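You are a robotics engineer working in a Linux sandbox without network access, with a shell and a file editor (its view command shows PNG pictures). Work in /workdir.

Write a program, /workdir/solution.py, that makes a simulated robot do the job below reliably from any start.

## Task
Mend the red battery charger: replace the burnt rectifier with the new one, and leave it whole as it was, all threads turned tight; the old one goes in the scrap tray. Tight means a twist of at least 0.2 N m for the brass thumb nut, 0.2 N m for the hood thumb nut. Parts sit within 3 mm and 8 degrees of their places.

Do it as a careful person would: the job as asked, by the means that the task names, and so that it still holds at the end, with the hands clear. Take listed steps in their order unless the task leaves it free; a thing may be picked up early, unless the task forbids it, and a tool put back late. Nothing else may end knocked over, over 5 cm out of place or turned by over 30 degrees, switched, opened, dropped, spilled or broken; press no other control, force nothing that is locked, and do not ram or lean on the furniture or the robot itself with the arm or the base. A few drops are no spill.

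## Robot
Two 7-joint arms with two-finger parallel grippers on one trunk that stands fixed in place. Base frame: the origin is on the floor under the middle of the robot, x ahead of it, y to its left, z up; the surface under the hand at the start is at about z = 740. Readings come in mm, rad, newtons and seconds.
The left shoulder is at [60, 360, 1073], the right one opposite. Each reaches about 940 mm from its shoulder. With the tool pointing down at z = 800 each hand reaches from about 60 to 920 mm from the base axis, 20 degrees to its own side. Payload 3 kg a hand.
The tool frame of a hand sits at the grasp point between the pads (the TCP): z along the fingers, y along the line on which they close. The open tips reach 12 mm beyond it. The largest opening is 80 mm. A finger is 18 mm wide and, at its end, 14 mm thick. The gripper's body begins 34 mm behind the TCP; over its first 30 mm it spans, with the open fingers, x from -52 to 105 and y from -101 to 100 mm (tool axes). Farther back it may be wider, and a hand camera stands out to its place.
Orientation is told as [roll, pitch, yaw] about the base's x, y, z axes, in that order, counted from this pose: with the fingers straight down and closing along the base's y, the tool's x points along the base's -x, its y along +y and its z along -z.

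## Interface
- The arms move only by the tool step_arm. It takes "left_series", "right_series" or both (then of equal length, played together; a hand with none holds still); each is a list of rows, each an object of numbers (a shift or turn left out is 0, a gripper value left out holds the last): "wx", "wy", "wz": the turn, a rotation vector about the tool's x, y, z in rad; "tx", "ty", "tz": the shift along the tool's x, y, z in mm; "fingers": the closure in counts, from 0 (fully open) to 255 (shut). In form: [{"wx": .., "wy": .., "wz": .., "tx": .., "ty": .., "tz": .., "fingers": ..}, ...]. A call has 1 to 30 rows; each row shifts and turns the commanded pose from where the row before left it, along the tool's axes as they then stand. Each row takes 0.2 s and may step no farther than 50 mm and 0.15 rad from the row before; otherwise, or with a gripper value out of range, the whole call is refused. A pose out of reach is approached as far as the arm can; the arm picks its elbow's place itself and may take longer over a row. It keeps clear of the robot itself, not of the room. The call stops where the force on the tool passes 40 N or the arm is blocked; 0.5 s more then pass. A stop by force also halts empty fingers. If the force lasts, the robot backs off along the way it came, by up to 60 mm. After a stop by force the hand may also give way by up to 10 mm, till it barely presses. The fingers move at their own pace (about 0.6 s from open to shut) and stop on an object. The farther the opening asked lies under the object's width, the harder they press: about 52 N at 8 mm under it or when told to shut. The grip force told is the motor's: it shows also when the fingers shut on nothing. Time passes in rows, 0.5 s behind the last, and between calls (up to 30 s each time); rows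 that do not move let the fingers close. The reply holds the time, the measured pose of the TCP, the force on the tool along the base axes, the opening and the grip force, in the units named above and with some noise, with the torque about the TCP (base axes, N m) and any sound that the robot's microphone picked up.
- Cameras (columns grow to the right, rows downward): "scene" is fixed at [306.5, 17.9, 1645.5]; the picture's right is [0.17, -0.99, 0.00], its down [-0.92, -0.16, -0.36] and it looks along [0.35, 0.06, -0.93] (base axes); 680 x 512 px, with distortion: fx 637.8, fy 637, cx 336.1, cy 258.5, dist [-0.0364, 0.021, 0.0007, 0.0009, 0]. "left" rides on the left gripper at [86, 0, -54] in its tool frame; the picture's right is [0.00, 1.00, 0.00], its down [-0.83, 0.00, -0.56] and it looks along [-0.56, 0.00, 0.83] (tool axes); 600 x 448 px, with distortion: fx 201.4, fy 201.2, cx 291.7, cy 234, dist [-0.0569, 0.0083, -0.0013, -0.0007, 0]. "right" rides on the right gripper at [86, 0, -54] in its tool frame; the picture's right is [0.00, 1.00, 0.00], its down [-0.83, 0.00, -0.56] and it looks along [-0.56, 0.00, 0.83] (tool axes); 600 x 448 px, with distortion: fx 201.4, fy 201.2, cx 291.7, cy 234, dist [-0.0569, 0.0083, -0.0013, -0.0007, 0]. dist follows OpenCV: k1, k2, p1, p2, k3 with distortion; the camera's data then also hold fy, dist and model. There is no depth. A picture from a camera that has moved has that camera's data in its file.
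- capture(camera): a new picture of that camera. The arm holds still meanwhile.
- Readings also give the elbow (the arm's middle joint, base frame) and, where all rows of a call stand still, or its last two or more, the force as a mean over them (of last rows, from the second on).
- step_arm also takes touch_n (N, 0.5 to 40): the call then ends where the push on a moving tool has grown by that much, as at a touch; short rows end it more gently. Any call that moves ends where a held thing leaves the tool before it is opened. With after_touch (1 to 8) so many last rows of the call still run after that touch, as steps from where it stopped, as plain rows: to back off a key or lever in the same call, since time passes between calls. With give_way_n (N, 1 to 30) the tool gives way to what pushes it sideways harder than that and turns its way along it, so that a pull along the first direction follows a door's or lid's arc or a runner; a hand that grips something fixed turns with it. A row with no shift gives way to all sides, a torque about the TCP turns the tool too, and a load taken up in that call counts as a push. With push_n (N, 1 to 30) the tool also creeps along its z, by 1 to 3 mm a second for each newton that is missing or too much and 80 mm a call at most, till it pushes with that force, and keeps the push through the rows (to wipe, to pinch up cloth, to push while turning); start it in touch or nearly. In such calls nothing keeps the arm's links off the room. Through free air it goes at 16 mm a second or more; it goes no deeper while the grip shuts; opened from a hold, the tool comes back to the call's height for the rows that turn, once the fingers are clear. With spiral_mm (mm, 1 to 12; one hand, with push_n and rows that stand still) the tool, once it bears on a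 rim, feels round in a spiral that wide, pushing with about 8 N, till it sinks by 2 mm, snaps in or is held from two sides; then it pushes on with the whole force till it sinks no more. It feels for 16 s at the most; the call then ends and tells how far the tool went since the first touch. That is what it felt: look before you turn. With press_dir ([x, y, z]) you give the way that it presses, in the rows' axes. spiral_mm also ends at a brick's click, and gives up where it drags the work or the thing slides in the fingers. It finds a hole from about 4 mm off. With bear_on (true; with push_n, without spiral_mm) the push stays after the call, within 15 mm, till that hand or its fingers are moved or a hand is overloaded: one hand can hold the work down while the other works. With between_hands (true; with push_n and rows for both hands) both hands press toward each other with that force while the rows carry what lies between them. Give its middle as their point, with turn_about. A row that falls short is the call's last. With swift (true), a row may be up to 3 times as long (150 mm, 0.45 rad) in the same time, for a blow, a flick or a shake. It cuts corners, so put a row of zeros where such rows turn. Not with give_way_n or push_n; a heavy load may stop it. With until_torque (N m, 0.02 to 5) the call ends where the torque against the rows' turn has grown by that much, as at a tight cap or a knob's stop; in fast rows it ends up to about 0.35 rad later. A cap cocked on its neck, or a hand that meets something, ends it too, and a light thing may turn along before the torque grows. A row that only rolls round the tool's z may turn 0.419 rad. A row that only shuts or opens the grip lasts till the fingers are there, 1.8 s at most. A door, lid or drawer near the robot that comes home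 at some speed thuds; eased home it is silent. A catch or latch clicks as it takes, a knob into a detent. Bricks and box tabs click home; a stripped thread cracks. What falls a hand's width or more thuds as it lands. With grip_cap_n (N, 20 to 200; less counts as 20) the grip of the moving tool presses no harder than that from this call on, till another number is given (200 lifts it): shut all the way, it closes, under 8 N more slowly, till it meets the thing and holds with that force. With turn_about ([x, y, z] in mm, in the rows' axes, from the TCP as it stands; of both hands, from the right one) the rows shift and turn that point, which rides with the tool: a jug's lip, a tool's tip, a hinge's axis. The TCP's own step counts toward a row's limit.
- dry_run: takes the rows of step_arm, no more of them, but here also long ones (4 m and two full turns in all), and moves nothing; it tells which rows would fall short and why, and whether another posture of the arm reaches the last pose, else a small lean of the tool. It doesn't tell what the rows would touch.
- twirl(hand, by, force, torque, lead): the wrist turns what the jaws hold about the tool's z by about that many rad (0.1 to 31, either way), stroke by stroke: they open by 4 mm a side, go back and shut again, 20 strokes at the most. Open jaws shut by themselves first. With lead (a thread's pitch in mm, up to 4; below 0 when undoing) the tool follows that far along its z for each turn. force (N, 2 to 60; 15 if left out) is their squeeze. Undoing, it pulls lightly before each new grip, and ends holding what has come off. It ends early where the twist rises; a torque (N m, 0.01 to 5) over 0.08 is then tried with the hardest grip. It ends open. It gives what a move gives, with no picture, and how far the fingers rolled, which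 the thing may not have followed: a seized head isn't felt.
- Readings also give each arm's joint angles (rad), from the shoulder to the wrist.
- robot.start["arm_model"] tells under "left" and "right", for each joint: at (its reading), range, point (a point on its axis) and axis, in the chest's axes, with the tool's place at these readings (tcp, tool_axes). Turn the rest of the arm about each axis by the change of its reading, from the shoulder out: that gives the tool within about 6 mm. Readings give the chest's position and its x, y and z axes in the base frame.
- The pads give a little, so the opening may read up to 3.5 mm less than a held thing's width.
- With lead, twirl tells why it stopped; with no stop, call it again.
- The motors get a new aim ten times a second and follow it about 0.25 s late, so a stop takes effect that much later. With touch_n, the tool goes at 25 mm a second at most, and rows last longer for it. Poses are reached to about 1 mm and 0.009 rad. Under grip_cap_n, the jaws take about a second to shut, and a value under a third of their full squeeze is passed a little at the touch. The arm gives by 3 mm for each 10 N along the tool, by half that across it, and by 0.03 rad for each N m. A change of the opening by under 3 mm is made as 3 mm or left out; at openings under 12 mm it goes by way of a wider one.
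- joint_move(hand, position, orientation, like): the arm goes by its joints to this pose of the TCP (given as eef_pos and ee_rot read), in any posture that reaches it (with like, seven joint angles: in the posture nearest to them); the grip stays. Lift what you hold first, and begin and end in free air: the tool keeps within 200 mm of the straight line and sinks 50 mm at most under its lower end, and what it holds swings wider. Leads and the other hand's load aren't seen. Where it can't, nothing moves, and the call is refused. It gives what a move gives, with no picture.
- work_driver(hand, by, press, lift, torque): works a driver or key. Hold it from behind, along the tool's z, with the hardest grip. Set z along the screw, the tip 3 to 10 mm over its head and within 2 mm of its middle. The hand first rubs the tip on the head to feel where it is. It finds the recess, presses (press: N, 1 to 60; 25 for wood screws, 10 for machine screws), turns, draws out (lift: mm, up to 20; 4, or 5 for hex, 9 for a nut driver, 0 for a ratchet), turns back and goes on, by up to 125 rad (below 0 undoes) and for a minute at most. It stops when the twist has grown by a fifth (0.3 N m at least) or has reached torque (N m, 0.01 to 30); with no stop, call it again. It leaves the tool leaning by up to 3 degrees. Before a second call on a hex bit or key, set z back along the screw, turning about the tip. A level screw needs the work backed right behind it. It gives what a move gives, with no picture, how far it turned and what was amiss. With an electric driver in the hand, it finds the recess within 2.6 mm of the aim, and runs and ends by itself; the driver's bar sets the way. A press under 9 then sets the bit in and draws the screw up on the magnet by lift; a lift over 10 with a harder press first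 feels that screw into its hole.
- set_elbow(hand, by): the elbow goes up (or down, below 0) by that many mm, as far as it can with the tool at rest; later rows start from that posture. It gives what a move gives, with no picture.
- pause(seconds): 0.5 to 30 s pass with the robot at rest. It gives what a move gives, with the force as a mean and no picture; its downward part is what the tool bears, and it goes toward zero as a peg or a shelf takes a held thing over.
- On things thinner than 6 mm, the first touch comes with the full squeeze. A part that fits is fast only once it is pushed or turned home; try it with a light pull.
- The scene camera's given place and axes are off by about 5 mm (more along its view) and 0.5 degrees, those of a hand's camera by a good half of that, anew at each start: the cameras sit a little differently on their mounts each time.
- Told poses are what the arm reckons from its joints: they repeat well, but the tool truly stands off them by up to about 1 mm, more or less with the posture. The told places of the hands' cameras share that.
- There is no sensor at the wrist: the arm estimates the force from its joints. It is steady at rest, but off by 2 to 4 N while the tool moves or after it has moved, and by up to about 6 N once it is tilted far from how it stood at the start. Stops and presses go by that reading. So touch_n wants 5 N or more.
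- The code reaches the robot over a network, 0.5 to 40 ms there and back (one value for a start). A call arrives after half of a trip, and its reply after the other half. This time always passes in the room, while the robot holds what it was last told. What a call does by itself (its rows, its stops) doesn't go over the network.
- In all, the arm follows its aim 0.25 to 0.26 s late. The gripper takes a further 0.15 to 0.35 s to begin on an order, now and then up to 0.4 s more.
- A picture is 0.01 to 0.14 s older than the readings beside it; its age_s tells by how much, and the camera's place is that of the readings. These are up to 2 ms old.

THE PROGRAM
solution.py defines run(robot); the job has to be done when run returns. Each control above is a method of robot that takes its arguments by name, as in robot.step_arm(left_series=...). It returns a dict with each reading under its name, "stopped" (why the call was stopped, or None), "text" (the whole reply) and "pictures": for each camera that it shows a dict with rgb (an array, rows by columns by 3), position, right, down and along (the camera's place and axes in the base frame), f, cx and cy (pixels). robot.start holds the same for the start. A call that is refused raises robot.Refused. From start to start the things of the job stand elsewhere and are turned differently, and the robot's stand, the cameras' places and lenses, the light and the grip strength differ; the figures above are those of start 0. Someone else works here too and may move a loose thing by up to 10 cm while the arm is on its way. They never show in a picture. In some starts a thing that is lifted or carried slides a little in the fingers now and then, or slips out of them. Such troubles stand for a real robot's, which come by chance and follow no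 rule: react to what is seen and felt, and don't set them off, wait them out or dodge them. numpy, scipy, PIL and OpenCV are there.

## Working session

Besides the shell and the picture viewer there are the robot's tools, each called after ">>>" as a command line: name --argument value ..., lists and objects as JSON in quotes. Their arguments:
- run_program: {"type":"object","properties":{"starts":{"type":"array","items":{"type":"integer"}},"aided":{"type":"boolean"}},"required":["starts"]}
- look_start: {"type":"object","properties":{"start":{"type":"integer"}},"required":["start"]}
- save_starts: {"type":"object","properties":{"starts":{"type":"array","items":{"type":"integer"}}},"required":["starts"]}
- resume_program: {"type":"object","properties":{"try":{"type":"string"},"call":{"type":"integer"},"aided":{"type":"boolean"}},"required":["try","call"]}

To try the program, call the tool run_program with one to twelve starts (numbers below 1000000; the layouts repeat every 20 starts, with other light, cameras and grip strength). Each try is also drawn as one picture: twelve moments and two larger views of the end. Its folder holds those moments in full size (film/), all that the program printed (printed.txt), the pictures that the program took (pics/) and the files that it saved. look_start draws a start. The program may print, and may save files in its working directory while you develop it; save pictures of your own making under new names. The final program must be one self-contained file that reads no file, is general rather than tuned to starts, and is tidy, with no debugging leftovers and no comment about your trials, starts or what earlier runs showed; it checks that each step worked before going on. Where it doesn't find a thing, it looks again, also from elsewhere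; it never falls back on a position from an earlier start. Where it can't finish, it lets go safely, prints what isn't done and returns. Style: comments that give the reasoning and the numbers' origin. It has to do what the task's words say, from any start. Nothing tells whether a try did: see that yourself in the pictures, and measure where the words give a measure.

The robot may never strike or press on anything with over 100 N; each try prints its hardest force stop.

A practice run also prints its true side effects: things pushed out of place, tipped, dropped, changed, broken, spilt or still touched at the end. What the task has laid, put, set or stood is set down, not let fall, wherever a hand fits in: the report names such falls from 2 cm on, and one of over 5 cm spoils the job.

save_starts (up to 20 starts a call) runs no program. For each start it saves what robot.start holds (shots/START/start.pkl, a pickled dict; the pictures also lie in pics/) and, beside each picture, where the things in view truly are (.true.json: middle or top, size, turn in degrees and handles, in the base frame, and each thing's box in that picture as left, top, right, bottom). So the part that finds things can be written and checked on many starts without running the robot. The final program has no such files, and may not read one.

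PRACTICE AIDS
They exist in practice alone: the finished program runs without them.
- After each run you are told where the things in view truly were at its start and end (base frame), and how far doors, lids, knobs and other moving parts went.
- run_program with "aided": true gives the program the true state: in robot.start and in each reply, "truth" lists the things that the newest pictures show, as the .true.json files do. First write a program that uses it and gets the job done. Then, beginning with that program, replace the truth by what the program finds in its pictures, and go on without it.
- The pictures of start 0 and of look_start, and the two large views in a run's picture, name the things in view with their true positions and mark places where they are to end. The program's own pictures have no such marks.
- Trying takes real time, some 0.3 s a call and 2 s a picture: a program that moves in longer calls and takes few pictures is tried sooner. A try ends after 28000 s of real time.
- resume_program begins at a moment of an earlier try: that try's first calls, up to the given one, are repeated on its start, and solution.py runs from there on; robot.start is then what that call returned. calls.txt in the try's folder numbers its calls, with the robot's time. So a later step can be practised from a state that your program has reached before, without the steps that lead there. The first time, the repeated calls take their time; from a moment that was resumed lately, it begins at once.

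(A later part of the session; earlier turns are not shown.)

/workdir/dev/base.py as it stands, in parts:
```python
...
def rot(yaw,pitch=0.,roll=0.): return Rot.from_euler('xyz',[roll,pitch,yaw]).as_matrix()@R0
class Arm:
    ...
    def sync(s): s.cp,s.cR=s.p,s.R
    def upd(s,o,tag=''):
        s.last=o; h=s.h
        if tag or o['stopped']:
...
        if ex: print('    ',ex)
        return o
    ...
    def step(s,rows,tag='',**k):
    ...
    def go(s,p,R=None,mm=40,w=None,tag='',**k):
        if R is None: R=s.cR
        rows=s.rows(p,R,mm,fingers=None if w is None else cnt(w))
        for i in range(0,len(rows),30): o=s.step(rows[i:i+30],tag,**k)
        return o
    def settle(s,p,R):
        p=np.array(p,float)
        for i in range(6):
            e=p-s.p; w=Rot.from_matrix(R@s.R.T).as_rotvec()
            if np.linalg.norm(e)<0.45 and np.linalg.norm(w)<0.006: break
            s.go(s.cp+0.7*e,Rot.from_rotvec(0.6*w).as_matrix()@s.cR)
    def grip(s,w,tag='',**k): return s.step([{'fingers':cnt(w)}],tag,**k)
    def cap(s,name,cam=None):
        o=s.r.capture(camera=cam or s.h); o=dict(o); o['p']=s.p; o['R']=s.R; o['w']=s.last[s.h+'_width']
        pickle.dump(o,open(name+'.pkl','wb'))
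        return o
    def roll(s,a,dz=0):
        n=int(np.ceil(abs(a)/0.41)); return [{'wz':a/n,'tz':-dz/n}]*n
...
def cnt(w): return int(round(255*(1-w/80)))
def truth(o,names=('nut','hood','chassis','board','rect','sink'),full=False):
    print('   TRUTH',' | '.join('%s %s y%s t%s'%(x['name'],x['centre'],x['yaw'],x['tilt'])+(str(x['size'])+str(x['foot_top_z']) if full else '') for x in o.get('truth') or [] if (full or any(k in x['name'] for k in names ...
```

```bash
cd /workdir; ls; cat dev/base.py; echo ------; cat dev/e11.py; echo -----; cat dev/cam.py; tail -5 runs/011_start9/calls.txt
```

```text
dev
lst.py
mm.py
mont.py
pics
runs
shots
solution.py
start0
tmp
import numpy as np, cv2, pickle, json
from scipy.spatial.transform import Rotation as Rot
R0=np.diag([-1.,1.,-1.])
def rot(yaw,pitch=0.,roll=0.): return Rot.from_euler('xyz',[roll,pitch,yaw]).as_matrix()@R0
class Arm:
    def __init__(s,robot,hand):
        s.r=robot; s.h=hand; s.last=robot.start
        if hand+'_eef_pos' not in s.last: s.last=robot.pause(seconds=0.5)
        s.sync()
    def sync(s): s.cp,s.cR=s.p,s.R
    def upd(s,o,tag=''):
        s.last=o; h=s.h
        if tag or o['stopped']:
            print(tag,'t',o['t'],o[h+'_eef_pos'],o[h+'_ee_rot'],'F',s.F.tolist(),'T',o[h+'_wrist_torque'],'w',o[h+'_width'],o[h+'_grip_force'],(o['stopped'] or '')[:90])
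        ex=[l for l in o['text'].split('\n') if not l.startswith(('left_','right_','chest','t:','stopped','stops so')) and 'joints allow' not in l]
        if ex: print('    ',ex)
        return o
    @property
    def F(s): return np.array(s.last.get(s.h+'_mean force',s.last[s.h+'_ft_force']))
    @property
    def p(s): return np.array(s.last[s.h+'_eef_pos'],float)
    @property
    def R(s): return Rot.from_euler('xyz',s.last[s.h+'_ee_rot']).as_matrix()@R0
    def step(s,rows,tag='',**k):
        rows=[{a:(float(b) if a!='fingers' else b) for a,b in r.items()} for r in rows]
        o=s.upd(s.r.step_arm(**{s.h+'_series':rows},**k),tag)
        if o['stopped'] or 'push_n' in k or 'give_way_n' in k: s.sync()
        else:
            for r in rows:
                s.cp=s.cp+s.cR@[r.get(a,0) for a in('tx','ty','tz')]
                s.cR=s.cR@Rot.from_rotvec([r.get(a,0) for a in('wx','wy','wz')]).as_matrix()
        return o
    def rows(s,p,R,mm=40,rad=0.14,fingers=None):
        p0,Ra=s.cp,s.cR
        w=Rot.from_matrix(Ra.T@R).as_rotvec(); d=np.array(p,float)-p0
        n=int(max(1,np.ceil(np.linalg.norm(d)/mm),np.ceil(np.linalg.norm(w)/rad)))
        out=[]
        for i in range(n):
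            t=(Ra@Rot.from_rotvec(w*i/n).as_matrix()).T@d/n
            r=dict(tx=t[0],ty=t[1],tz=t[2],wx=w[0]/n,wy=w[1]/n,wz=w[2]/n)
            if fingers is not None: r['fingers']=fingers
            out.append(r)
        return out
    def go(s,p,R=None,mm=40,w=None,tag='',**k):
        if R is None: R=s.cR
        rows=s.rows(p,R,mm,fingers=None if w is None else cnt(w))
        for i in range(0,len(rows),30): o=s.step(rows[i:i+30],tag,**k)
        return o
    def settle(s,p,R):
        p=np.array(p,float)
        for i in range(6):
            e=p-s.p; w=Rot.from_matrix(R@s.R.T).as_rotvec()
            if np.linalg.norm(e)<0.45 and np.linalg.norm(w)<0.006: break
            s.go(s.cp+0.7*e,Rot.from_rotvec(0.6*w).as_matrix()@s.cR)
    def grip(s,w,tag='',**k): return s.step([{'fingers':cnt(w)}],tag,**k)
    def cap(s,name,cam=None):
        o=s.r.capture(camera=cam or s.h); o=dict(o); o['p']=s.p; o['R']=s.R; o['w']=s.last[s.h+'_width']
        pickle.dump(o,open(name+'.pkl','wb'))
        return o
    def roll(s,a,dz=0):
        n=int(np.ceil(abs(a)/0.41)); return [{'wz':a/n,'tz':-dz/n}]*n
    def unscrew(s,xy,z,y0=-3.3,S=3.4,op=35,pitch=0.7,lift=12):
        s.go([*xy,z+45],rot(0),w=op); s.step(s.roll(-y0)); s.go([*xy,z+lift],rot(y0)); s.settle([*xy,z+lift],rot(y0))
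        for k in range(30):
            dz=pitch*S/6.283
            s.step([{'tz':lift/2}]*2+[{'fingers':255}]+s.roll(-S)+[{'tz':-0.4}]); z0=s.p[2]
            s.step([{'tz':-2},{}],'pull%d'%k)
            if s.p[2]-z0>1.0:
                s.step([{'tz':-5}]*6,'up'); return
            s.step([{'tz':2},{'fingers':cnt(op)},{'tz':-lift}]+s.roll(S))
    def put(s,p,R,op,safe=930):
        s.go([*s.cp[:2],safe]); s.go([*p[:2],safe],R); s.go([*p[:2],p[2]+8]); s.go([*p[:2],p[2]-6],mm=2,touch_n=5,tag='put')
        s.grip(op); s.go(s.cp+[0,0,60])
def cnt(w): return int(round(255*(1-w/80)))
def truth(o,names=('nut','hood','chassis','board','rect','sink'),full=False):
    print('   TRUTH',' | '.join('%s %s y%s t%s'%(x['name'],x['centre'],x['yaw'],x['tilt'])+(str(x['size'])+str(x['foot_top_z']) if full else '') for x in o.get('truth') or [] if (full or any(k in x['name'] for k in names)) and 'centre' in x and 'lead' not in x['name']))
------
def run(robot):
    L=Arm(robot,'left')
    H=np.array([673,120.]); S=H+[0,-36]; Y=rot(1.5708); Z=rot(0)
    P={'n1':H+[-150,170],'n2':H+[-150,105],'b':H+[-215,170],'s':H+[-215,90]}
    L.go([*L.cp[:2],885],mm=10);L.go([*S,885],Y,mm=20); L.settle([*S,865],Y); truth(L.cap('ins_above'),('rect','chassis'))
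    L.go([*S,830],mm=3,touch_n=5,tag='stud'); L.go([*S,803],mm=2,touch_n=5,tag='ins');truth(L.cap('ins_at'),('rect','chassis'))
    L.step([{'tz':0.5}]*4+[{}]*3,'press');truth(L.cap('ins_at2'),('rect','chassis')); L.step([{'tz':-2}])
    L.grip(42); L.go([*S,880],mm=10); truth(L.cap('ins_done'),('rect','chassis'))
    L.go([*S,880],Z); Y=rot(-1.5708); L.go([*P['s'],880],w=56); L.go([*P['s'],800],mm=20); L.settle([*P['s'],800],Z); L.cap('s_above2')
    L.go([*P['s'],762],mm=5,touch_n=6); L.grip(0); L.go([*P['s'],880],mm=10); L.go([*S,880],Y,mm=20); L.settle([*S,866],Y); truth(L.cap('s_held2'),('sink','chassis'))
    L.go([*S,815],mm=2,touch_n=5,tag='sink on'); L.grip(52); L.go([*S,880],mm=10); truth(L.cap('s_done'),('sink','chassis'))
    L.go([*S,880],Z); L.go([*P['b'],880],w=40); L.go([*P['b'],800],mm=20); L.settle([*P['b'],800],Z); L.cap('b_above')
    L.go([*P['b'],756],mm=5,touch_n=6); L.grip(0); L.go([*P['b'],875],mm=10); L.go([*S,875],Z,mm=20); L.settle([*S,860],Z); truth(L.cap('b_held2'),('brass','chassis'))
    L.go([*S,830],mm=2,touch_n=5,tag='nut on'); truth(L.cap('b_on'),('brass','chassis'))
-----
import numpy as np, cv2, pickle
class Cam:
    def __init__(s,pic):
        s.pic=pic; s.rgb=pic['rgb']; s.c=np.array(pic['position'],float)
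        A=np.array([pic['right'],pic['down'],pic['along']],float); u,_,v=np.linalg.svd(A); s.A=u@v
        s.K=np.array([[pic['f'],0,pic['cx']],[0,pic['fy'],pic['cy']],[0,0,1.]]); s.d=np.array(pic['dist'],float)
    def proj(s,P):
        q=(np.atleast_2d(P)-s.c)@s.A.T
        return cv2.projectPoints(q.astype(float),np.zeros(3),np.zeros(3),s.K,s.d)[0].reshape(-1,2)
    def ray(s,uv):
        n=cv2.undistortPointsIter(np.array(uv,float).reshape(-1,1,2),s.K,s.d,None,None,(3,30,1e-9)).reshape(-1,2)
        return np.c_[n,np.ones(len(n))]@s.A
    def onz(s,uv,z):
        r=s.ray(uv); return s.c+r*((z-s.c[2])/r[:,2])[:,None]
def load(f):
    o=pickle.load(open(f,'rb')); c=Cam(list(o['pictures'].values())[0]); c.o=o; return c
def tri(obs):
    M=np.zeros((3,3)); b=np.zeros(3)
    for c,uv in obs:
        r=c.ray([uv])[0]; r/=np.linalg.norm(r); Q=np.eye(3)-np.outer(r,r); M+=Q; b+=Q@c.c
    p=np.linalg.solve(M,b); return p,[np.round(c.proj(p)[0]-uv,1) for c,uv in obs]
def zoom(c,box,sc,lines=(),gamma=1.0,grid=20):
    x0,y0,x1,y1=box
    im=c.rgb[y0:y1,x0:x1,::-1]; im=(255*(im/255.)**gamma).astype(np.uint8)
    im=cv2.resize(im,None,fx=sc,fy=sc,interpolation=cv2.INTER_CUBIC)
    for L in lines:
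        uv=(c.proj(L)-[x0,y0]+0.5)*sc-0.5
        cv2.polylines(im,[np.round(uv*16).astype(np.int32)],False,(255,255,0),1,cv2.LINE_AA,4)
    if grid:
        for x in range((x0//grid+1)*grid,x1,grid):
            X=int((x-x0+.5)*sc); cv2.line(im,(X,0),(X,8),(0,255,255)); cv2.putText(im,str(x),(X-12,20),0,.4,(0,255,255))
        for y in range((y0//grid+1)*grid,y1,grid):
            Y=int((y-y0+.5)*sc); cv2.line(im,(0,Y),(8,Y),(0,255,255)); cv2.putText(im,str(y),(10,Y+4),0,.4,(0,255,255))
    return im
def circ(c,r,z,n=48):
    a=np.linspace(0,2*np.pi,n); return np.c_[c[0]+r*np.cos(a),c[1]+r*np.sin(a),np.full(n,z)]
def seg(a,b,n=12): return np.linspace(a,b,n)
def rect(x0,x1,y0,y1,z): 
    P=[(x0,y0,z),(x1,y0,z),(x1,y1,z),(x0,y1,z),(x0,y0,z)]
    return np.vstack([seg(P[i],P[i+1]) for i in range(4)])
def box(x0,x1,y0,y1,z0,z1): return [rect(x0,x1,y0,y1,z0),rect(x0,x1,y0,y1,z1)]+[seg((x,y,z0),(x,y,z1)) for x in(x0,x1) for y in(y0,y1)]
312 524.8 s step_arm
313 525.5 s step_arm
314 525.6 s capture
315 529.1 s step_arm
316 529.1 s capture
```

>>> resume_program --try "runs/011_start9" --call 250 --aided true

```text
start 9: the program ran to its end; ended at 533 s after 59 calls; force stops 0; side effects: ch nut is still touched; picture: runs/012_start9/film.png
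truly, at the start (base frame, mm): new rectifier middle [723.0, -65.0, 762.0], turned -90.0 degrees; charger hood middle [673.0, 120.0, 816.0], turned -90.0 degrees; hood thumb nut middle [631.0, 190.0, 846.0], turned -90.0 degrees; hood thumb nut middle [715.0, 50.0, 846.0], turned -90.0 degrees; scrap top [621.0, -65.0, 753.0], turned -90.0 degrees; lead plate pack middle [638.0, -208.0, 803.0], turned -90.0 degrees; lead plate pack middle [638.0, -270.0, 803.0], turned -90.0 degrees; scrap tray middle [621.0, -65.0, 759.0], turned -90.0 degrees; lead plate pack middle [638.0, -332.0, 803.0], turned -90.0 degrees; lead plate pack middle [758.0, -208.0, 803.0], turned -90.0 degrees; lead plate pack middle [758.0, -270.0, 803.0], turned -90.0 degrees; plate stand middle [698.0, -270.0, 751.0], turned -90.0 degrees; lead plate pack middle [758.0, -332.0, 803.0], turned -90.0 degrees; charger chassis middle [667.0, 120.0, 801.0], turned -90.0 degrees; repair board middle [673.0, 100.0, 750.0], turned -90.0 degrees
truly, at the end (base frame, mm): new rectifier middle [673.0, 85.0, 790.0], turned -90.0 degrees; heat sink middle [673.0, 84.0, 810.0], turned -91.0 degrees; charger hood middle [444.0, -11.0, 797.0], turned -90.0 degrees; brass thumb nut middle [675.0, 84.0, 841.0], turned 79.0 degrees; hood thumb nut middle [523.0, 289.0, 747.0], turned 81.0 degrees; hood thumb nut middle [523.0, 225.0, 747.0], turned 81.0 degrees; burnt rectifier middle [623.0, -61.0, 763.0], turned 69.0 degrees; scrap top [621.0, -65.0, 753.0], turned -90.0 degrees; charger chassis middle [667.0, 120.0, 801.0], turned -90.0 degrees; repair board middle [673.0, 100.0, 750.0], turned -90.0 degrees; scrap tray middle [621.0, -65.0, 759.0], turned -90.0 degrees; charger leaflet middle [912.0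, 92.0, 873.0], turned -92.0 degrees; lead plate pack middle [638.0, -208.0, 803.0], turned -90.0 degrees; lead plate pack middle [758.0, -208.0, 803.0], turned -90.0 degrees; lead plate pack middle [638.0, -270.0, 803.0], turned -90.0 degrees; lead plate pack middle [758.0, -270.0, 803.0], turned -90.0 degrees
   TRUTH new rectifier [673.0, 85.0, 852.0] y-90.0 t1 | burnt rectifier [623.0, -61.0, 763.0] y69.0 t0 | charger chassis [667.0, 120.0, 801.0] y-90.0 t0
stud t 467.5 [673.4, 84.3, 831.6] [0.0, -0.009, 1.571] F [1.3, 1.6, 1.4] T [-0.19, 0.15, 0.14] w 31.6 40.1 
ins t 470.8 [673.5, 84.3, 805.4] [0.0, -0.007, 1.571] F [0.8, -1.4, -0.6] T [-0.16, 0.19, 0.06] w 31.6 39.7 
   TRUTH new rectifier [674.0, 85.0, 792.0] y-90.0 t1 | charger chassis [667.0, 120.0, 801.0] y-90.0 t0
press t 472.7 [673.2, 84.3, 804.4] [0.0, -0.007, 1.573] F [2.59, -0.82, 2.3] T [-0.17, 0.18, 0.09] w 31.6 39.7 
   TRUTH new rectifier [673.0, 85.0, 791.0] y-90.0 t1 | charger chassis [667.0, 120.0, 801.0] y-90.0 t0
   TRUTH new rectifier [673.0, 85.0, 790.0] y-90.0 t0 | burnt rectifier [623.0, -61.0, 763.0] y69.0 t0 | charger chassis [667.0, 120.0, 801.0] y-90.0 t0
   TRUTH heat sink [673.0, 84.0, 851.0] y-91.0 t0 | charger chassis [667.0, 120.0, 801.0] y-90.0 t0
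sink on t 505.0 [672.8, 83.6, 825.9] [-0.004, -0.004, -1.575] F [0.8, 1.2, 0.7] T [0.01, -0.08, -0.02] w 40.9 39.4 stopped in row 24 (left hand): the force on the tool changed by as much as was asked; the 
   TRUTH heat sink [673.0, 84.0, 810.0] y-91.0 t0 | charger chassis [667.0, 120.0, 801.0] y-90.0 t0
   TRUTH brass thumb nut [674.0, 84.0, 851.0] y79.0 t1 | charger chassis [667.0, 120.0, 801.0] y-90.0 t0
nut on t 532.5 [673.0, 83.7, 850.2] [0.004, 0.003, 0.002] F [0.0, 1.3, 0.6] T [-0.12, -0.07, 0.11] w 24.6 39.6 stopped in row 8 (left hand): the force on the tool changed by as much as was asked; the c
   TRUTH brass thumb nut [675.0, 84.0, 841.0] y79.0 t1 | charger chassis [667.0, 120.0, 801.0] y-90.0 t0
```

```bash
cd /workdir; cat runs/012_start9/printed.txt | head -30; tail -12 runs/012_start9/calls.txt; ls runs/012_start9; cat mm.py; python mm.py tmp/a.png 3 1 runs/012_start9/ins_above.pkl runs/012_start9/ins_at.pkl runs/012_start9/ins_done.pkl runs/012_start9/s_held2.pkl runs/012_start9/b_held2.pkl runs/012_start9/b_on.pkl
```

```text
   TRUTH new rectifier [673.0, 85.0, 852.0] y-90.0 t1 | burnt rectifier [623.0, -61.0, 763.0] y69.0 t0 | charger chassis [667.0, 120.0, 801.0] y-90.0 t0
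stud t 467.5 [673.4, 84.3, 831.6] [0.0, -0.009, 1.571] F [1.3, 1.6, 1.4] T [-0.19, 0.15, 0.14] w 31.6 40.1 
ins t 470.8 [673.5, 84.3, 805.4] [0.0, -0.007, 1.571] F [0.8, -1.4, -0.6] T [-0.16, 0.19, 0.06] w 31.6 39.7 
   TRUTH new rectifier [674.0, 85.0, 792.0] y-90.0 t1 | charger chassis [667.0, 120.0, 801.0] y-90.0 t0
press t 472.7 [673.2, 84.3, 804.4] [0.0, -0.007, 1.573] F [2.59, -0.82, 2.3] T [-0.17, 0.18, 0.09] w 31.6 39.7 
   TRUTH new rectifier [673.0, 85.0, 791.0] y-90.0 t1 | charger chassis [667.0, 120.0, 801.0] y-90.0 t0
   TRUTH new rectifier [673.0, 85.0, 790.0] y-90.0 t0 | burnt rectifier [623.0, -61.0, 763.0] y69.0 t0 | charger chassis [667.0, 120.0, 801.0] y-90.0 t0
   TRUTH heat sink [673.0, 84.0, 851.0] y-91.0 t0 | charger chassis [667.0, 120.0, 801.0] y-90.0 t0
sink on t 505.0 [672.8, 83.6, 825.9] [-0.004, -0.004, -1.575] F [0.8, 1.2, 0.7] T [0.01, -0.08, -0.02] w 40.9 39.4 stopped in row 24 (left hand): the force on the tool changed by as much as was asked; the 
   TRUTH heat sink [673.0, 84.0, 810.0] y-91.0 t0 | charger chassis [667.0, 120.0, 801.0] y-90.0 t0
   TRUTH brass thumb nut [674.0, 84.0, 851.0] y79.0 t1 | charger chassis [667.0, 120.0, 801.0] y-90.0 t0
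nut on t 532.5 [673.0, 83.7, 850.2] [0.004, 0.003, 0.002] F [0.0, 1.3, 0.6] T [-0.12, -0.07, 0.11] w 24.6 39.6 stopped in row 8 (left hand): the force on the tool changed by as much as was asked; the c
   TRUTH brass thumb nut [675.0, 84.0, 841.0] y79.0 t1 | charger chassis [667.0, 120.0, 801.0] y-90.0 t0
298 518.0 s step_arm
299 518.0 s capture
300 520.4 s step_arm
301 521.5 s step_arm
302 524.7 s step_arm
303 528.3 s step_arm
304 529.0 s step_arm
305 529.7 s step_arm
306 530.4 s step_arm
307 530.4 s capture
308 532.5 s step_arm
309 532.5 s capture
b_above.pkl
b_held2.pkl
b_on.pkl
calls.txt
film
film.png
ins_above.pkl
ins_at.pkl
ins_at2.pkl
ins_done.pkl
pics
printed.txt
s_above2.pkl
s_done.pkl
s_held2.pkl
solution.py
import sys,cv2,numpy as np,pickle
# usage: mm.py out cols scale [x0,y0,x1,y1] files...
out,cols,sc=sys.argv[1],int(sys.argv[2]),float(sys.argv[3]); a=sys.argv[4:]
crop=None
if ',' in a[0]: crop=list(map(int,a[0].split(','))); a=a[1:]
ims=[]
for f in a:
    if f.endswith('.pkl'):
        im=list(pickle.load(open(f,'rb'))['pictures'].values())[0]['rgb'][:,:,::-1].copy()
    else: im=cv2.imread(f)
    if crop: im=im[crop[1]:crop[3],crop[0]:crop[2]]
    im=cv2.resize(im,None,fx=sc,fy=sc,interpolation=cv2.INTER_CUBIC if sc>1 else cv2.INTER_AREA)
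    cv2.putText(im,f.split('/')[-1][:-4],(4,16),0,.55,(0,255,255),1)
    ims.append(im)
h=max(i.shape[0] for i in ims); w=max(i.shape[1] for i in ims)
ims=[cv2.copyMakeBorder(i,0,h-i.shape[0],0,w-i.shape[1],0) for i in ims]
while len(ims)%cols: ims.append(np.zeros_like(ims[0]))
cv2.imwrite(out,np.vstack([np.hstack(ims[i:i+cols]) for i in range(0,len(ims),cols)]))
```

View /workdir/tmp/a.png

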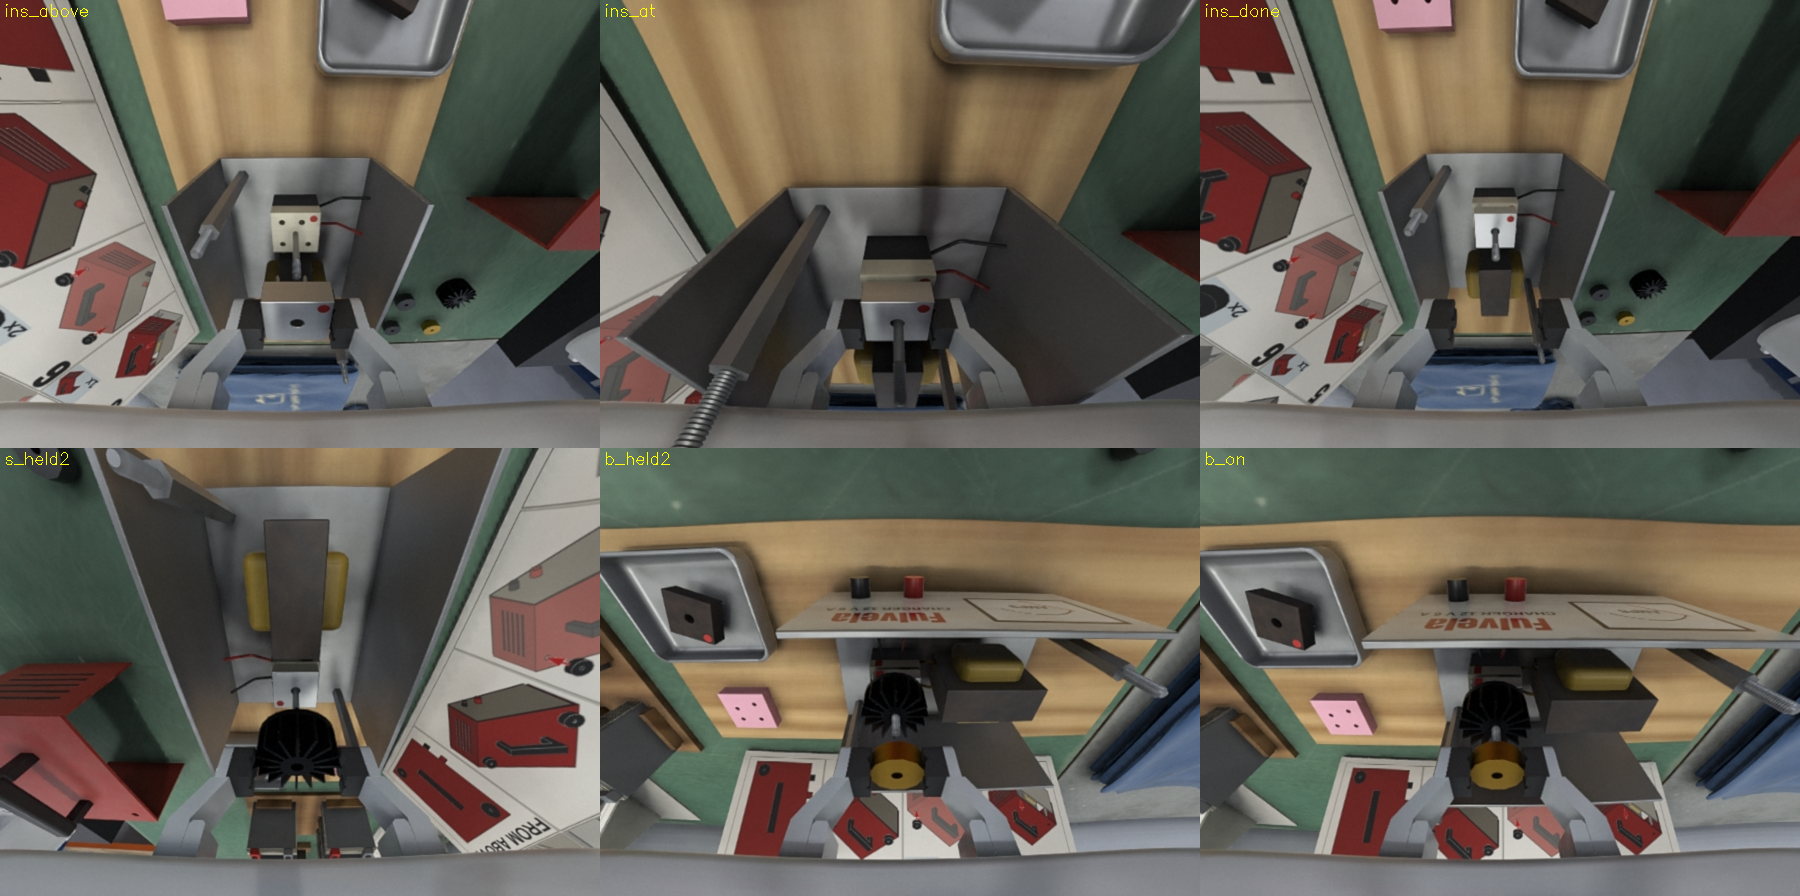

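```bash
cd /workdir; cat > dev/e12.py <<'EOF'
def run(robot):
    L=Arm(robot,'left')
    H=np.array([673,120.]); S=H+[0,-36]; Z=rot(0)
    L.go([*S,830],mm=2,touch_n=5,tag='nut on')
    L.step([{}]*3,'spiral',push_n=8,spiral_mm=3); truth(L.cap('b_sp'),('brass','chassis'))
    L.step([{}]*5,'push',push_n=5); truth(L.cap('b_sp2'),('brass','chassis'))
    L.step(L.roll(1.6),'turn1',push_n=4); truth(L.cap('b_t1'),('brass','chassis'))
    L.step(L.roll(1.6),'turn2',push_n=4); truth(L.cap('b_t2'),('brass','chassis'))
    L.step([{'tz':-1}]*3+[{}]*2,'pull'); truth(L.cap('b_t3'),('brass','chassis'))
EOF
cat dev/base.py dev/e12.py > solution.py
```

```text
(no output)
```

>>> resume_program --try "runs/012_start9" --call 307 --aided true

```text
start 9: the program ran to its end; ended at 543 s after 11 calls; force stops 0; side effects: ch nut is still touched; picture: runs/013_start9/film.png
truly, at the start (base frame, mm): new rectifier middle [723.0, -65.0, 762.0], turned -90.0 degrees; charger hood middle [673.0, 120.0, 816.0], turned -90.0 degrees; hood thumb nut middle [631.0, 190.0, 846.0], turned -90.0 degrees; hood thumb nut middle [715.0, 50.0, 846.0], turned -90.0 degrees; scrap top [621.0, -65.0, 753.0], turned -90.0 degrees; lead plate pack middle [638.0, -208.0, 803.0], turned -90.0 degrees; lead plate pack middle [638.0, -270.0, 803.0], turned -90.0 degrees; scrap tray middle [621.0, -65.0, 759.0], turned -90.0 degrees; lead plate pack middle [638.0, -332.0, 803.0], turned -90.0 degrees; lead plate pack middle [758.0, -208.0, 803.0], turned -90.0 degrees; lead plate pack middle [758.0, -270.0, 803.0], turned -90.0 degrees; plate stand middle [698.0, -270.0, 751.0], turned -90.0 degrees; lead plate pack middle [758.0, -332.0, 803.0], turned -90.0 degrees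; charger chassis middle [667.0, 120.0, 801.0], turned -90.0 degrees; repair board middle [673.0, 100.0, 750.0], turned -90.0 degrees
truly, at the end (base frame, mm): new rectifier middle [672.0, 85.0, 790.0], turned -90.0 degrees; heat sink middle [672.0, 83.0, 810.0], turned -91.0 degrees; charger hood middle [444.0, -11.0, 797.0], turned -90.0 degrees; brass thumb nut middle [672.0, 84.0, 831.0], turned -115.0 degrees; hood thumb nut middle [523.0, 289.0, 747.0], turned 81.0 degrees; hood thumb nut middle [523.0, 225.0, 747.0], turned 81.0 degrees; burnt rectifier middle [623.0, -61.0, 763.0], turned 69.0 degrees; scrap top [621.0, -65.0, 753.0], turned -90.0 degrees; charger chassis middle [667.0, 120.0, 801.0], turned -90.0 degrees; repair board middle [673.0, 100.0, 750.0], turned -90.0 degrees; scrap tray middle [621.0, -65.0, 759.0], turned -90.0 degrees; charger leaflet middle [912.0, 92.0, 873.0], turned -92.0 degrees; lead plate pack middle [638.0, -208.0, 803.0], turned -90.0 degrees; lead plate pack middle [758.0, -208.0, 803.0], turned -90.0 degrees; lead plate pack middle [638.0, -270.0, 803.0], turned -90.0 degrees; plate stand middle [698.0, -270.0, 751.0], turned -90.0 degrees
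nut on t 532.5 [673.0, 83.9, 850.2] [0.004, 0.004, 0.002] F [0.0, 1.3, 0.6] T [-0.12, -0.07, 0.11] w 24.6 40.1 stopped in row 8 (left hand): the force on the tool changed by as much as was asked; the c
spiral t 536.8 [671.4, 83.5, 841.1] [0.002, 0.002, 0.002] F [0.25, 2.76, 6.04] T [-0.29, -0.12, 0.07] w 23.5 40.0 stopped in row 3 (left hand): it sank and bears again, or is held from two sides; the comm
     ['the left tool went since the first touch: [-1.6, -0.2, -9.3]']
   TRUTH brass thumb nut [673.0, 84.0, 832.0] y68.0 t0 | charger chassis [667.0, 120.0, 801.0] y-90.0 t0
push t 538.3 [671.4, 83.5, 841.0] [0.002, 0.002, 0.002] F [-0.56, 3.59, 4.35] T [-0.26, -0.07, 0.08] w 23.5 40.0 
   TRUTH brass thumb nut [673.0, 84.0, 832.0] y69.0 t0 | charger chassis [667.0, 120.0, 801.0] y-90.0 t0
turn1 t 540.0 [672.9, 85.2, 840.6] [0.003, 0.002, -1.601] F [0.7, 4.7, 2.7] T [0.04, 0.04, 0.05] w 23.5 39.8 
   TRUTH brass thumb nut [673.0, 84.0, 831.0] y-23.0 t0 | charger chassis [667.0, 120.0, 801.0] y-90.0 t0
turn2 t 541.6 [674.2, 83.9, 840.6] [0.0, 0.007, 3.08] F [8.8, 2.1, 2.5] T [-0.35, -0.13, 0.04] w 23.5 40.4 
   TRUTH brass thumb nut [673.0, 84.0, 831.0] y-115.0 t0 | charger chassis [667.0, 120.0, 801.0] y-90.0 t0
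pull t 543.1 [674.0, 83.9, 840.6] [-0.002, 0.007, 3.077] F [7.93, 1.64, -2.39] T [-0.3, -0.17, 0.04] w 23.5 40.3 
   TRUTH brass thumb nut [672.0, 84.0, 831.0] y-115.0 t0 | charger chassis [667.0, 120.0, 801.0] y-90.0 t0
```

```bash
cd /workdir; cat > dev/e13.py <<'EOF'
def run(robot):
    L=Arm(robot,'left')
    H=np.array([673,120.]); S=H+[-0.5,-36]; Z=rot(0)
    L.grip(35); L.go([*S,850],mm=5); L.step(L.roll(-3.2)); L.settle([*S,850],rot(0.1))
    z=840.5
    for k in range(22):
        L.go([*S,z],mm=6); L.grip(0)
        o=L.step(L.roll(3.3),'s%d'%k,until_torque=0.1)
        if o['stopped']: break
        z-=0.37
        L.step([{'fingers':cnt(35)}]+L.roll(-3.3))
    truth(L.cap('t0'),('brass','chassis','board'))
    L.step([{}]*3,'rest')
    for k in range(14):
        L.step([{'wz':0.04},{},{}],'f%d'%k)
    truth(L.cap('t1'),('brass','chassis','board'))
    L.step([{'fingers':cnt(35)},{},{},{}],'open')
EOF
cat dev/base.py dev/e13.py > solution.py
```

```text
(no output)
```

>>> resume_program --try "runs/013_start9" --call 318 --aided true

```text
start 9: the program ran to its end; ended at 582 s after 34 calls; force stops 0; side effects: none; picture: runs/014_start9/film.png
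truly, at the start (base frame, mm): new rectifier middle [723.0, -65.0, 762.0], turned -90.0 degrees; charger hood middle [673.0, 120.0, 816.0], turned -90.0 degrees; hood thumb nut middle [631.0, 190.0, 846.0], turned -90.0 degrees; hood thumb nut middle [715.0, 50.0, 846.0], turned -90.0 degrees; scrap top [621.0, -65.0, 753.0], turned -90.0 degrees; lead plate pack middle [638.0, -208.0, 803.0], turned -90.0 degrees; lead plate pack middle [638.0, -270.0, 803.0], turned -90.0 degrees; scrap tray middle [621.0, -65.0, 759.0], turned -90.0 degrees; lead plate pack middle [638.0, -332.0, 803.0], turned -90.0 degrees; lead plate pack middle [758.0, -208.0, 803.0], turned -90.0 degrees; lead plate pack middle [758.0, -270.0, 803.0], turned -90.0 degrees; plate stand middle [698.0, -270.0, 751.0], turned -90.0 degrees; lead plate pack middle [758.0, -332.0, 803.0], turned -90.0 degrees; charger chassis middle [667.0, 120.0, 801.0], turned -90.0 degrees; repair board middle [673.0, 100.0, 750.0], turned -90.0 degrees
truly, at the end (base frame, mm): new rectifier middle [670.0, 85.0, 790.0], turned -92.0 degrees; heat sink middle [670.0, 83.0, 810.0], turned -92.0 degrees; charger hood middle [444.0, -11.0, 797.0], turned -90.0 degrees; brass thumb nut middle [670.0, 84.0, 831.0], turned 24.0 degrees; hood thumb nut middle [523.0, 289.0, 747.0], turned 81.0 degrees; hood thumb nut middle [523.0, 225.0, 747.0], turned 81.0 degrees; burnt rectifier middle [623.0, -61.0, 763.0], turned 69.0 degrees; scrap top [621.0, -65.0, 753.0], turned -90.0 degrees; charger chassis middle [665.0, 120.0, 801.0], turned -91.0 degrees; repair board middle [672.0, 100.0, 750.0], turned -90.0 degrees; scrap tray middle [621.0, -65.0, 759.0], turned -90.0 degrees; charger leaflet middle [912.0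, 92.0, 873.0], turned -92.0 degrees; lead plate pack middle [638.0, -208.0, 803.0], turned -90.0 degrees; lead plate pack middle [758.0, -208.0, 803.0], turned -90.0 degrees; lead plate pack middle [638.0, -270.0, 803.0], turned -90.0 degrees; plate stand middle [698.0, -270.0, 751.0], turned -90.0 degrees
s0 t 557.1 [672.4, 83.2, 840.1] [0.0, 0.007, 3.077] F [9.8, -0.3, -1.7] T [-0.1, -0.08, -0.05] w 23.5 40.0 
s1 t 563.1 [670.0, 83.1, 840.2] [-0.004, 0.0, -0.064] F [-0.1, -1.3, -1.3] T [-0.05, -0.03, 0.05] w 24.1 40.1 stopped in row 2 (left hand): the torque grew by the amount asked; the commanded pose is n
   TRUTH brass thumb nut [670.0, 84.0, 831.0] y56.0 t0 | charger chassis [665.0, 120.0, 801.0] y-91.0 t0 | repair board [672.0, 100.0, 750.0] y-90.0 t0
rest t 564.3 [670.0, 83.1, 840.2] [-0.004, 0.0, -0.066] F [-0.01, 0.1, -1.16] T [-0.07, -0.03, 0.03] w 24.1 40.0 
f0 t 565.4 [670.0, 83.1, 840.2] [-0.004, 0.0, -0.103] F [0.48, 1.11, -0.32] T [-0.07, 0.07, 0.05] w 24.1 40.4 
f1 t 566.5 [670.0, 83.1, 840.2] [-0.004, 0.0, -0.145] F [0.7, 2.11, -1.31] T [-0.05, 0.09, 0.11] w 24.1 40.2 
f2 t 567.6 [670.0, 83.1, 840.2] [-0.003, -0.002, -0.185] F [-0.76, 1.2, -0.79] T [0.03, 0.01, 0.06] w 24.1 39.8 
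f3 t 568.8 [670.0, 83.1, 840.2] [-0.003, -0.002, -0.222] F [-0.01, 1.23, -1.51] T [-0.04, 0.05, 0.17] w 24.1 40.0 
f4 t 569.9 [670.0, 83.1, 840.2] [-0.003, -0.002, -0.26] F [0.03, 0.98, -2.08] T [0.04, 0.02, 0.06] w 24.1 39.7 
f5 t 571.0 [670.0, 83.1, 840.2] [-0.004, -0.002, -0.299] F [0.92, 2.12, -0.57] T [-0.02, 0.12, 0.02] w 24.1 39.9 
f6 t 572.1 [670.0, 83.1, 840.2] [-0.003, -0.002, -0.346] F [-0.31, 1.81, 0.0] T [-0.01, 0.03, 0.04] w 24.1 40.5 
f7 t 573.2 [670.0, 83.1, 840.2] [-0.004, -0.002, -0.382] F [-0.14, 2.05, -1.13] T [-0.11, 0.12, 0.01] w 24.1 39.9 
f8 t 574.3 [670.0, 83.1, 840.2] [-0.003, -0.002, -0.424] F [-0.38, 3.41, -0.6] T [-0.29, 0.02, 0.02] w 24.1 40.3 
f9 t 575.5 [670.0, 83.1, 840.2] [-0.003, -0.002, -0.461] F [-0.38, 2.68, -0.67] T [-0.23, -0.05, 0.07] w 24.1 40.1 
f10 t 576.6 [670.0, 83.1, 840.2] [-0.004, -0.002, -0.497] F [-0.01, 1.78, -0.95] T [-0.2, -0.03, 0.02] w 24.1 39.8 
f11 t 577.7 [670.0, 83.1, 840.2] [-0.004, -0.002, -0.545] F [-0.18, 1.6, -0.85] T [-0.11, -0.04, 0.0] w 24.1 39.8 
f12 t 578.8 [670.0, 83.1, 840.2] [-0.005, -0.002, -0.586] F [0.14, 2.35, -0.16] T [-0.24, 0.0, -0.03] w 24.1 40.0 
f13 t 579.9 [670.0, 83.1, 840.2] [-0.006, -0.002, -0.621] F [0.97, 2.51, 0.53] T [-0.24, -0.01, -0.02] w 24.1 40.1 
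   TRUTH brass thumb nut [670.0, 84.0, 831.0] y24.0 t0 | charger chassis [665.0, 120.0, 801.0] y-91.0 t0 | repair board [672.0, 100.0, 750.0] y-90.0 t0
open t 581.7 [670.0, 83.1, 840.2] [-0.006, -0.002, -0.621] F [0.95, 2.6, 0.52] T [-0.24, -0.02, -0.02] w 35.1 0.1
```

```bash
cd /workdir; cat > dev/e14.py <<'EOF'
def run(robot):
    L=Arm(robot,'left')
    S=np.array([670,84.]); Z=rot(0)
    L.go([*S,850],rot(0.1),mm=5); L.settle([*S,850],rot(0.1)); L.sync()
    L.go([*S,840],mm=5)
    for a in (0,1.57,-1.57):
        L.step(L.roll(a)+[{}]*3 if a else [{}]*3,'open'); L.step([{'fingers':255},{},{},{}],'shut'); L.step([{'fingers':cnt(35)},{},{},{}],'open')
    o=L.upd(robot.twirl(hand='left',by=31,force=15,torque=0.3,lead=0.7),'twirl'); print(o['text'][:1500]); L.sync()
    truth(L.cap('t0'),('brass','chassis','board'))
    o=L.upd(robot.twirl(hand='left',by=31,force=15,torque=0.3,lead=0.7),'twirl'); print(o['stopped']); L.sync()
    truth(L.cap('t1'),('brass','chassis','board'))
EOF
cat dev/base.py dev/e14.py > solution.py; tail -3 runs/014_start9/calls.txt
```

```text
350 579.9 s step_arm
351 579.9 s capture
352 581.7 s step_arm
```

>>> resume_program --try "runs/014_start9" --call 352 --aided true

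```text
start 9: the program ran to its end; ended at 730 s after 21 calls; force stops 0; side effects: none; picture: runs/015_start9/film.png
truly, at the start (base frame, mm): new rectifier middle [723.0, -65.0, 762.0], turned -90.0 degrees; charger hood middle [673.0, 120.0, 816.0], turned -90.0 degrees; hood thumb nut middle [631.0, 190.0, 846.0], turned -90.0 degrees; hood thumb nut middle [715.0, 50.0, 846.0], turned -90.0 degrees; scrap top [621.0, -65.0, 753.0], turned -90.0 degrees; lead plate pack middle [638.0, -208.0, 803.0], turned -90.0 degrees; lead plate pack middle [638.0, -270.0, 803.0], turned -90.0 degrees; scrap tray middle [621.0, -65.0, 759.0], turned -90.0 degrees; lead plate pack middle [638.0, -332.0, 803.0], turned -90.0 degrees; lead plate pack middle [758.0, -208.0, 803.0], turned -90.0 degrees; lead plate pack middle [758.0, -270.0, 803.0], turned -90.0 degrees; plate stand middle [698.0, -270.0, 751.0], turned -90.0 degrees; lead plate pack middle [758.0, -332.0, 803.0], turned -90.0 degrees; charger chassis middle [667.0, 120.0, 801.0], turned -90.0 degrees; repair board middle [673.0, 100.0, 750.0], turned -90.0 degrees
truly, at the end (base frame, mm): new rectifier middle [670.0, 85.0, 790.0], turned -92.0 degrees; heat sink middle [670.0, 83.0, 810.0], turned -92.0 degrees; charger hood middle [444.0, -11.0, 797.0], turned -90.0 degrees; brass thumb nut middle [670.0, 84.0, 827.0], turned 53.0 degrees; hood thumb nut middle [523.0, 225.0, 747.0], turned 81.0 degrees; burnt rectifier middle [623.0, -61.0, 763.0], turned 69.0 degrees; scrap top [621.0, -65.0, 753.0], turned -90.0 degrees; charger chassis middle [665.0, 120.0, 801.0], turned -91.0 degrees; repair board middle [672.0, 100.0, 750.0], turned -90.0 degrees; scrap tray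 middle [621.0, -65.0, 759.0], turned -90.0 degrees; charger leaflet middle [912.0, 92.0, 873.0], turned -92.0 degrees; lead plate pack middle [638.0, -208.0, 803.0], turned -90.0 degrees; lead plate pack middle [758.0, -208.0, 803.0], turned -90.0 degrees; lead plate pack middle [638.0, -270.0, 803.0], turned -90.0 degrees; plate stand middle [698.0, -270.0, 751.0], turned -90.0 degrees; lead plate pack middle [758.0, -270.0, 803.0], turned -90.0 degrees
02, 0.002, 0.101] F [-0.56, 2.17, 0.37] T [-0.13, -0.03, 0.1] w 35.1 0.2 
shut t 591.6 [670.0, 83.4, 839.5] [0.0, 0.002, 0.101] F [-0.15, 1.11, 0.08] T [-0.19, 0.01, 0.1] w 23.5 39.9 
open t 593.4 [670.1, 83.7, 839.5] [0.0, 0.002, 0.101] F [-0.19, 1.88, -0.03] T [-0.15, 0.01, 0.11] w 35.4 0.1 
open t 595.3 [669.9, 83.8, 839.5] [0.0, 0.002, -1.466] F [0.74, 2.62, -1.11] T [-0.27, -0.04, 0.02] w 35.4 0.1 
shut t 597.0 [669.8, 83.8, 839.5] [0.0, 0.002, -1.466] F [0.23, 2.6, -0.72] T [-0.27, -0.03, 0.01] w 23.5 39.9 
open t 598.5 [669.8, 83.8, 839.5] [0.0, 0.002, -1.466] F [0.43, 2.62, -0.68] T [-0.27, -0.05, 0.01] w 35.4 0.1 
open t 600.4 [670.0, 83.3, 840.2] [-0.002, -0.002, 0.1] F [0.33, 1.44, -0.59] T [-0.06, 0.1, 0.01] w 35.4 0.1 
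shut t 602.1 [670.0, 83.2, 840.2] [-0.002, -0.002, 0.1] F [0.57, 1.21, -0.6] T [-0.09, 0.13, 0.02] w 23.5 40.4 
open t 603.9 [669.9, 83.3, 840.0] [-0.002, -0.002, 0.1] F [0.82, 1.84, -0.16] T [-0.12, 0.15, 0.02] w 35.4 0.0 
twirl t 671.0 [670.7, 83.2, 837.0] [-0.002, -0.005, 2.014] F [-2.32, 1.86, -0.88] T [-0.07, -0.06, -0.03] w 37.7 0.1 
     ['fingers rolled: 20.071', 'strokes: 7']
t: 671.0
left_eef_pos: [670.7, 83.2, 837.0]
left_ee_rot: [-0.002, -0.005, 2.014]
left_ft_force: [-1.4, 1.0, -1.2]
left_mean force: [-2.32, 1.86, -0.88]
left_wrist_torque: [-0.07, -0.06, -0.03]
left_width: 37.7
left_grip_force: 0.1
left_joint angles: [-0.152, 0.819, 0.675, 1.688, -0.646, 0.873, -3.47]
left_elbow: [338.9, 351.1, 1242.0]
right_eef_pos: [450.6, -478.8, 1079.9]
right_ee_rot: [0.0, 0.0, 0.0]
right_ft_force: [1.3, 0.0, -0.2]
right_mean force: [1.33, -0.08, -0.18]
right_wrist_torque: [0.04, 0.15, -0.02]
right_width: 80.0
right_grip_force: 0.0
right_joint angles: [-0.042, -0.445, -0.236, 2.491, -0.113, 1.087, -0.201]
right_elbow: [-3.9, -377.0, 1393.1]
chest position: [0.0, -0.1, 1072.9]
chest axes: [[1.0, 0.0, 0.0], [0.0, 1.0, 0.0], [0.0, 0.0, 1.0]]
fingers rolled: 20.071
strokes: 7
   TRUTH brass thumb nut [670.0, 84.0, 828.0] y-43.0 t0 | charger chassis [664.0, 120.0, 801.0] y-91.0 t0 | repair board [672.0, 100.0, 750.0] y-90.0 t0
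twirl t 730.4 [670.1, 83.8, 835.8] [-0.005, 0.004, -1.892] F [0.27, 1.35, 0.4] T [-0.14, -0.1, 0.05] w 37.1 0.1 the twist at the wrist rose to the torque asked for
     ['fingers rolled: 11.188', 'strokes: 6']
the twist at the wrist rose to the torque asked for
   TRUTH brass thumb nut [670.0, 84.0, 827.0] y53.0 t0 | charger chassis [665.0, 120.0, 801.0] y-91.0 t0 | repair board [672.0, 100.0, 750.0] y-90.0 t0
```

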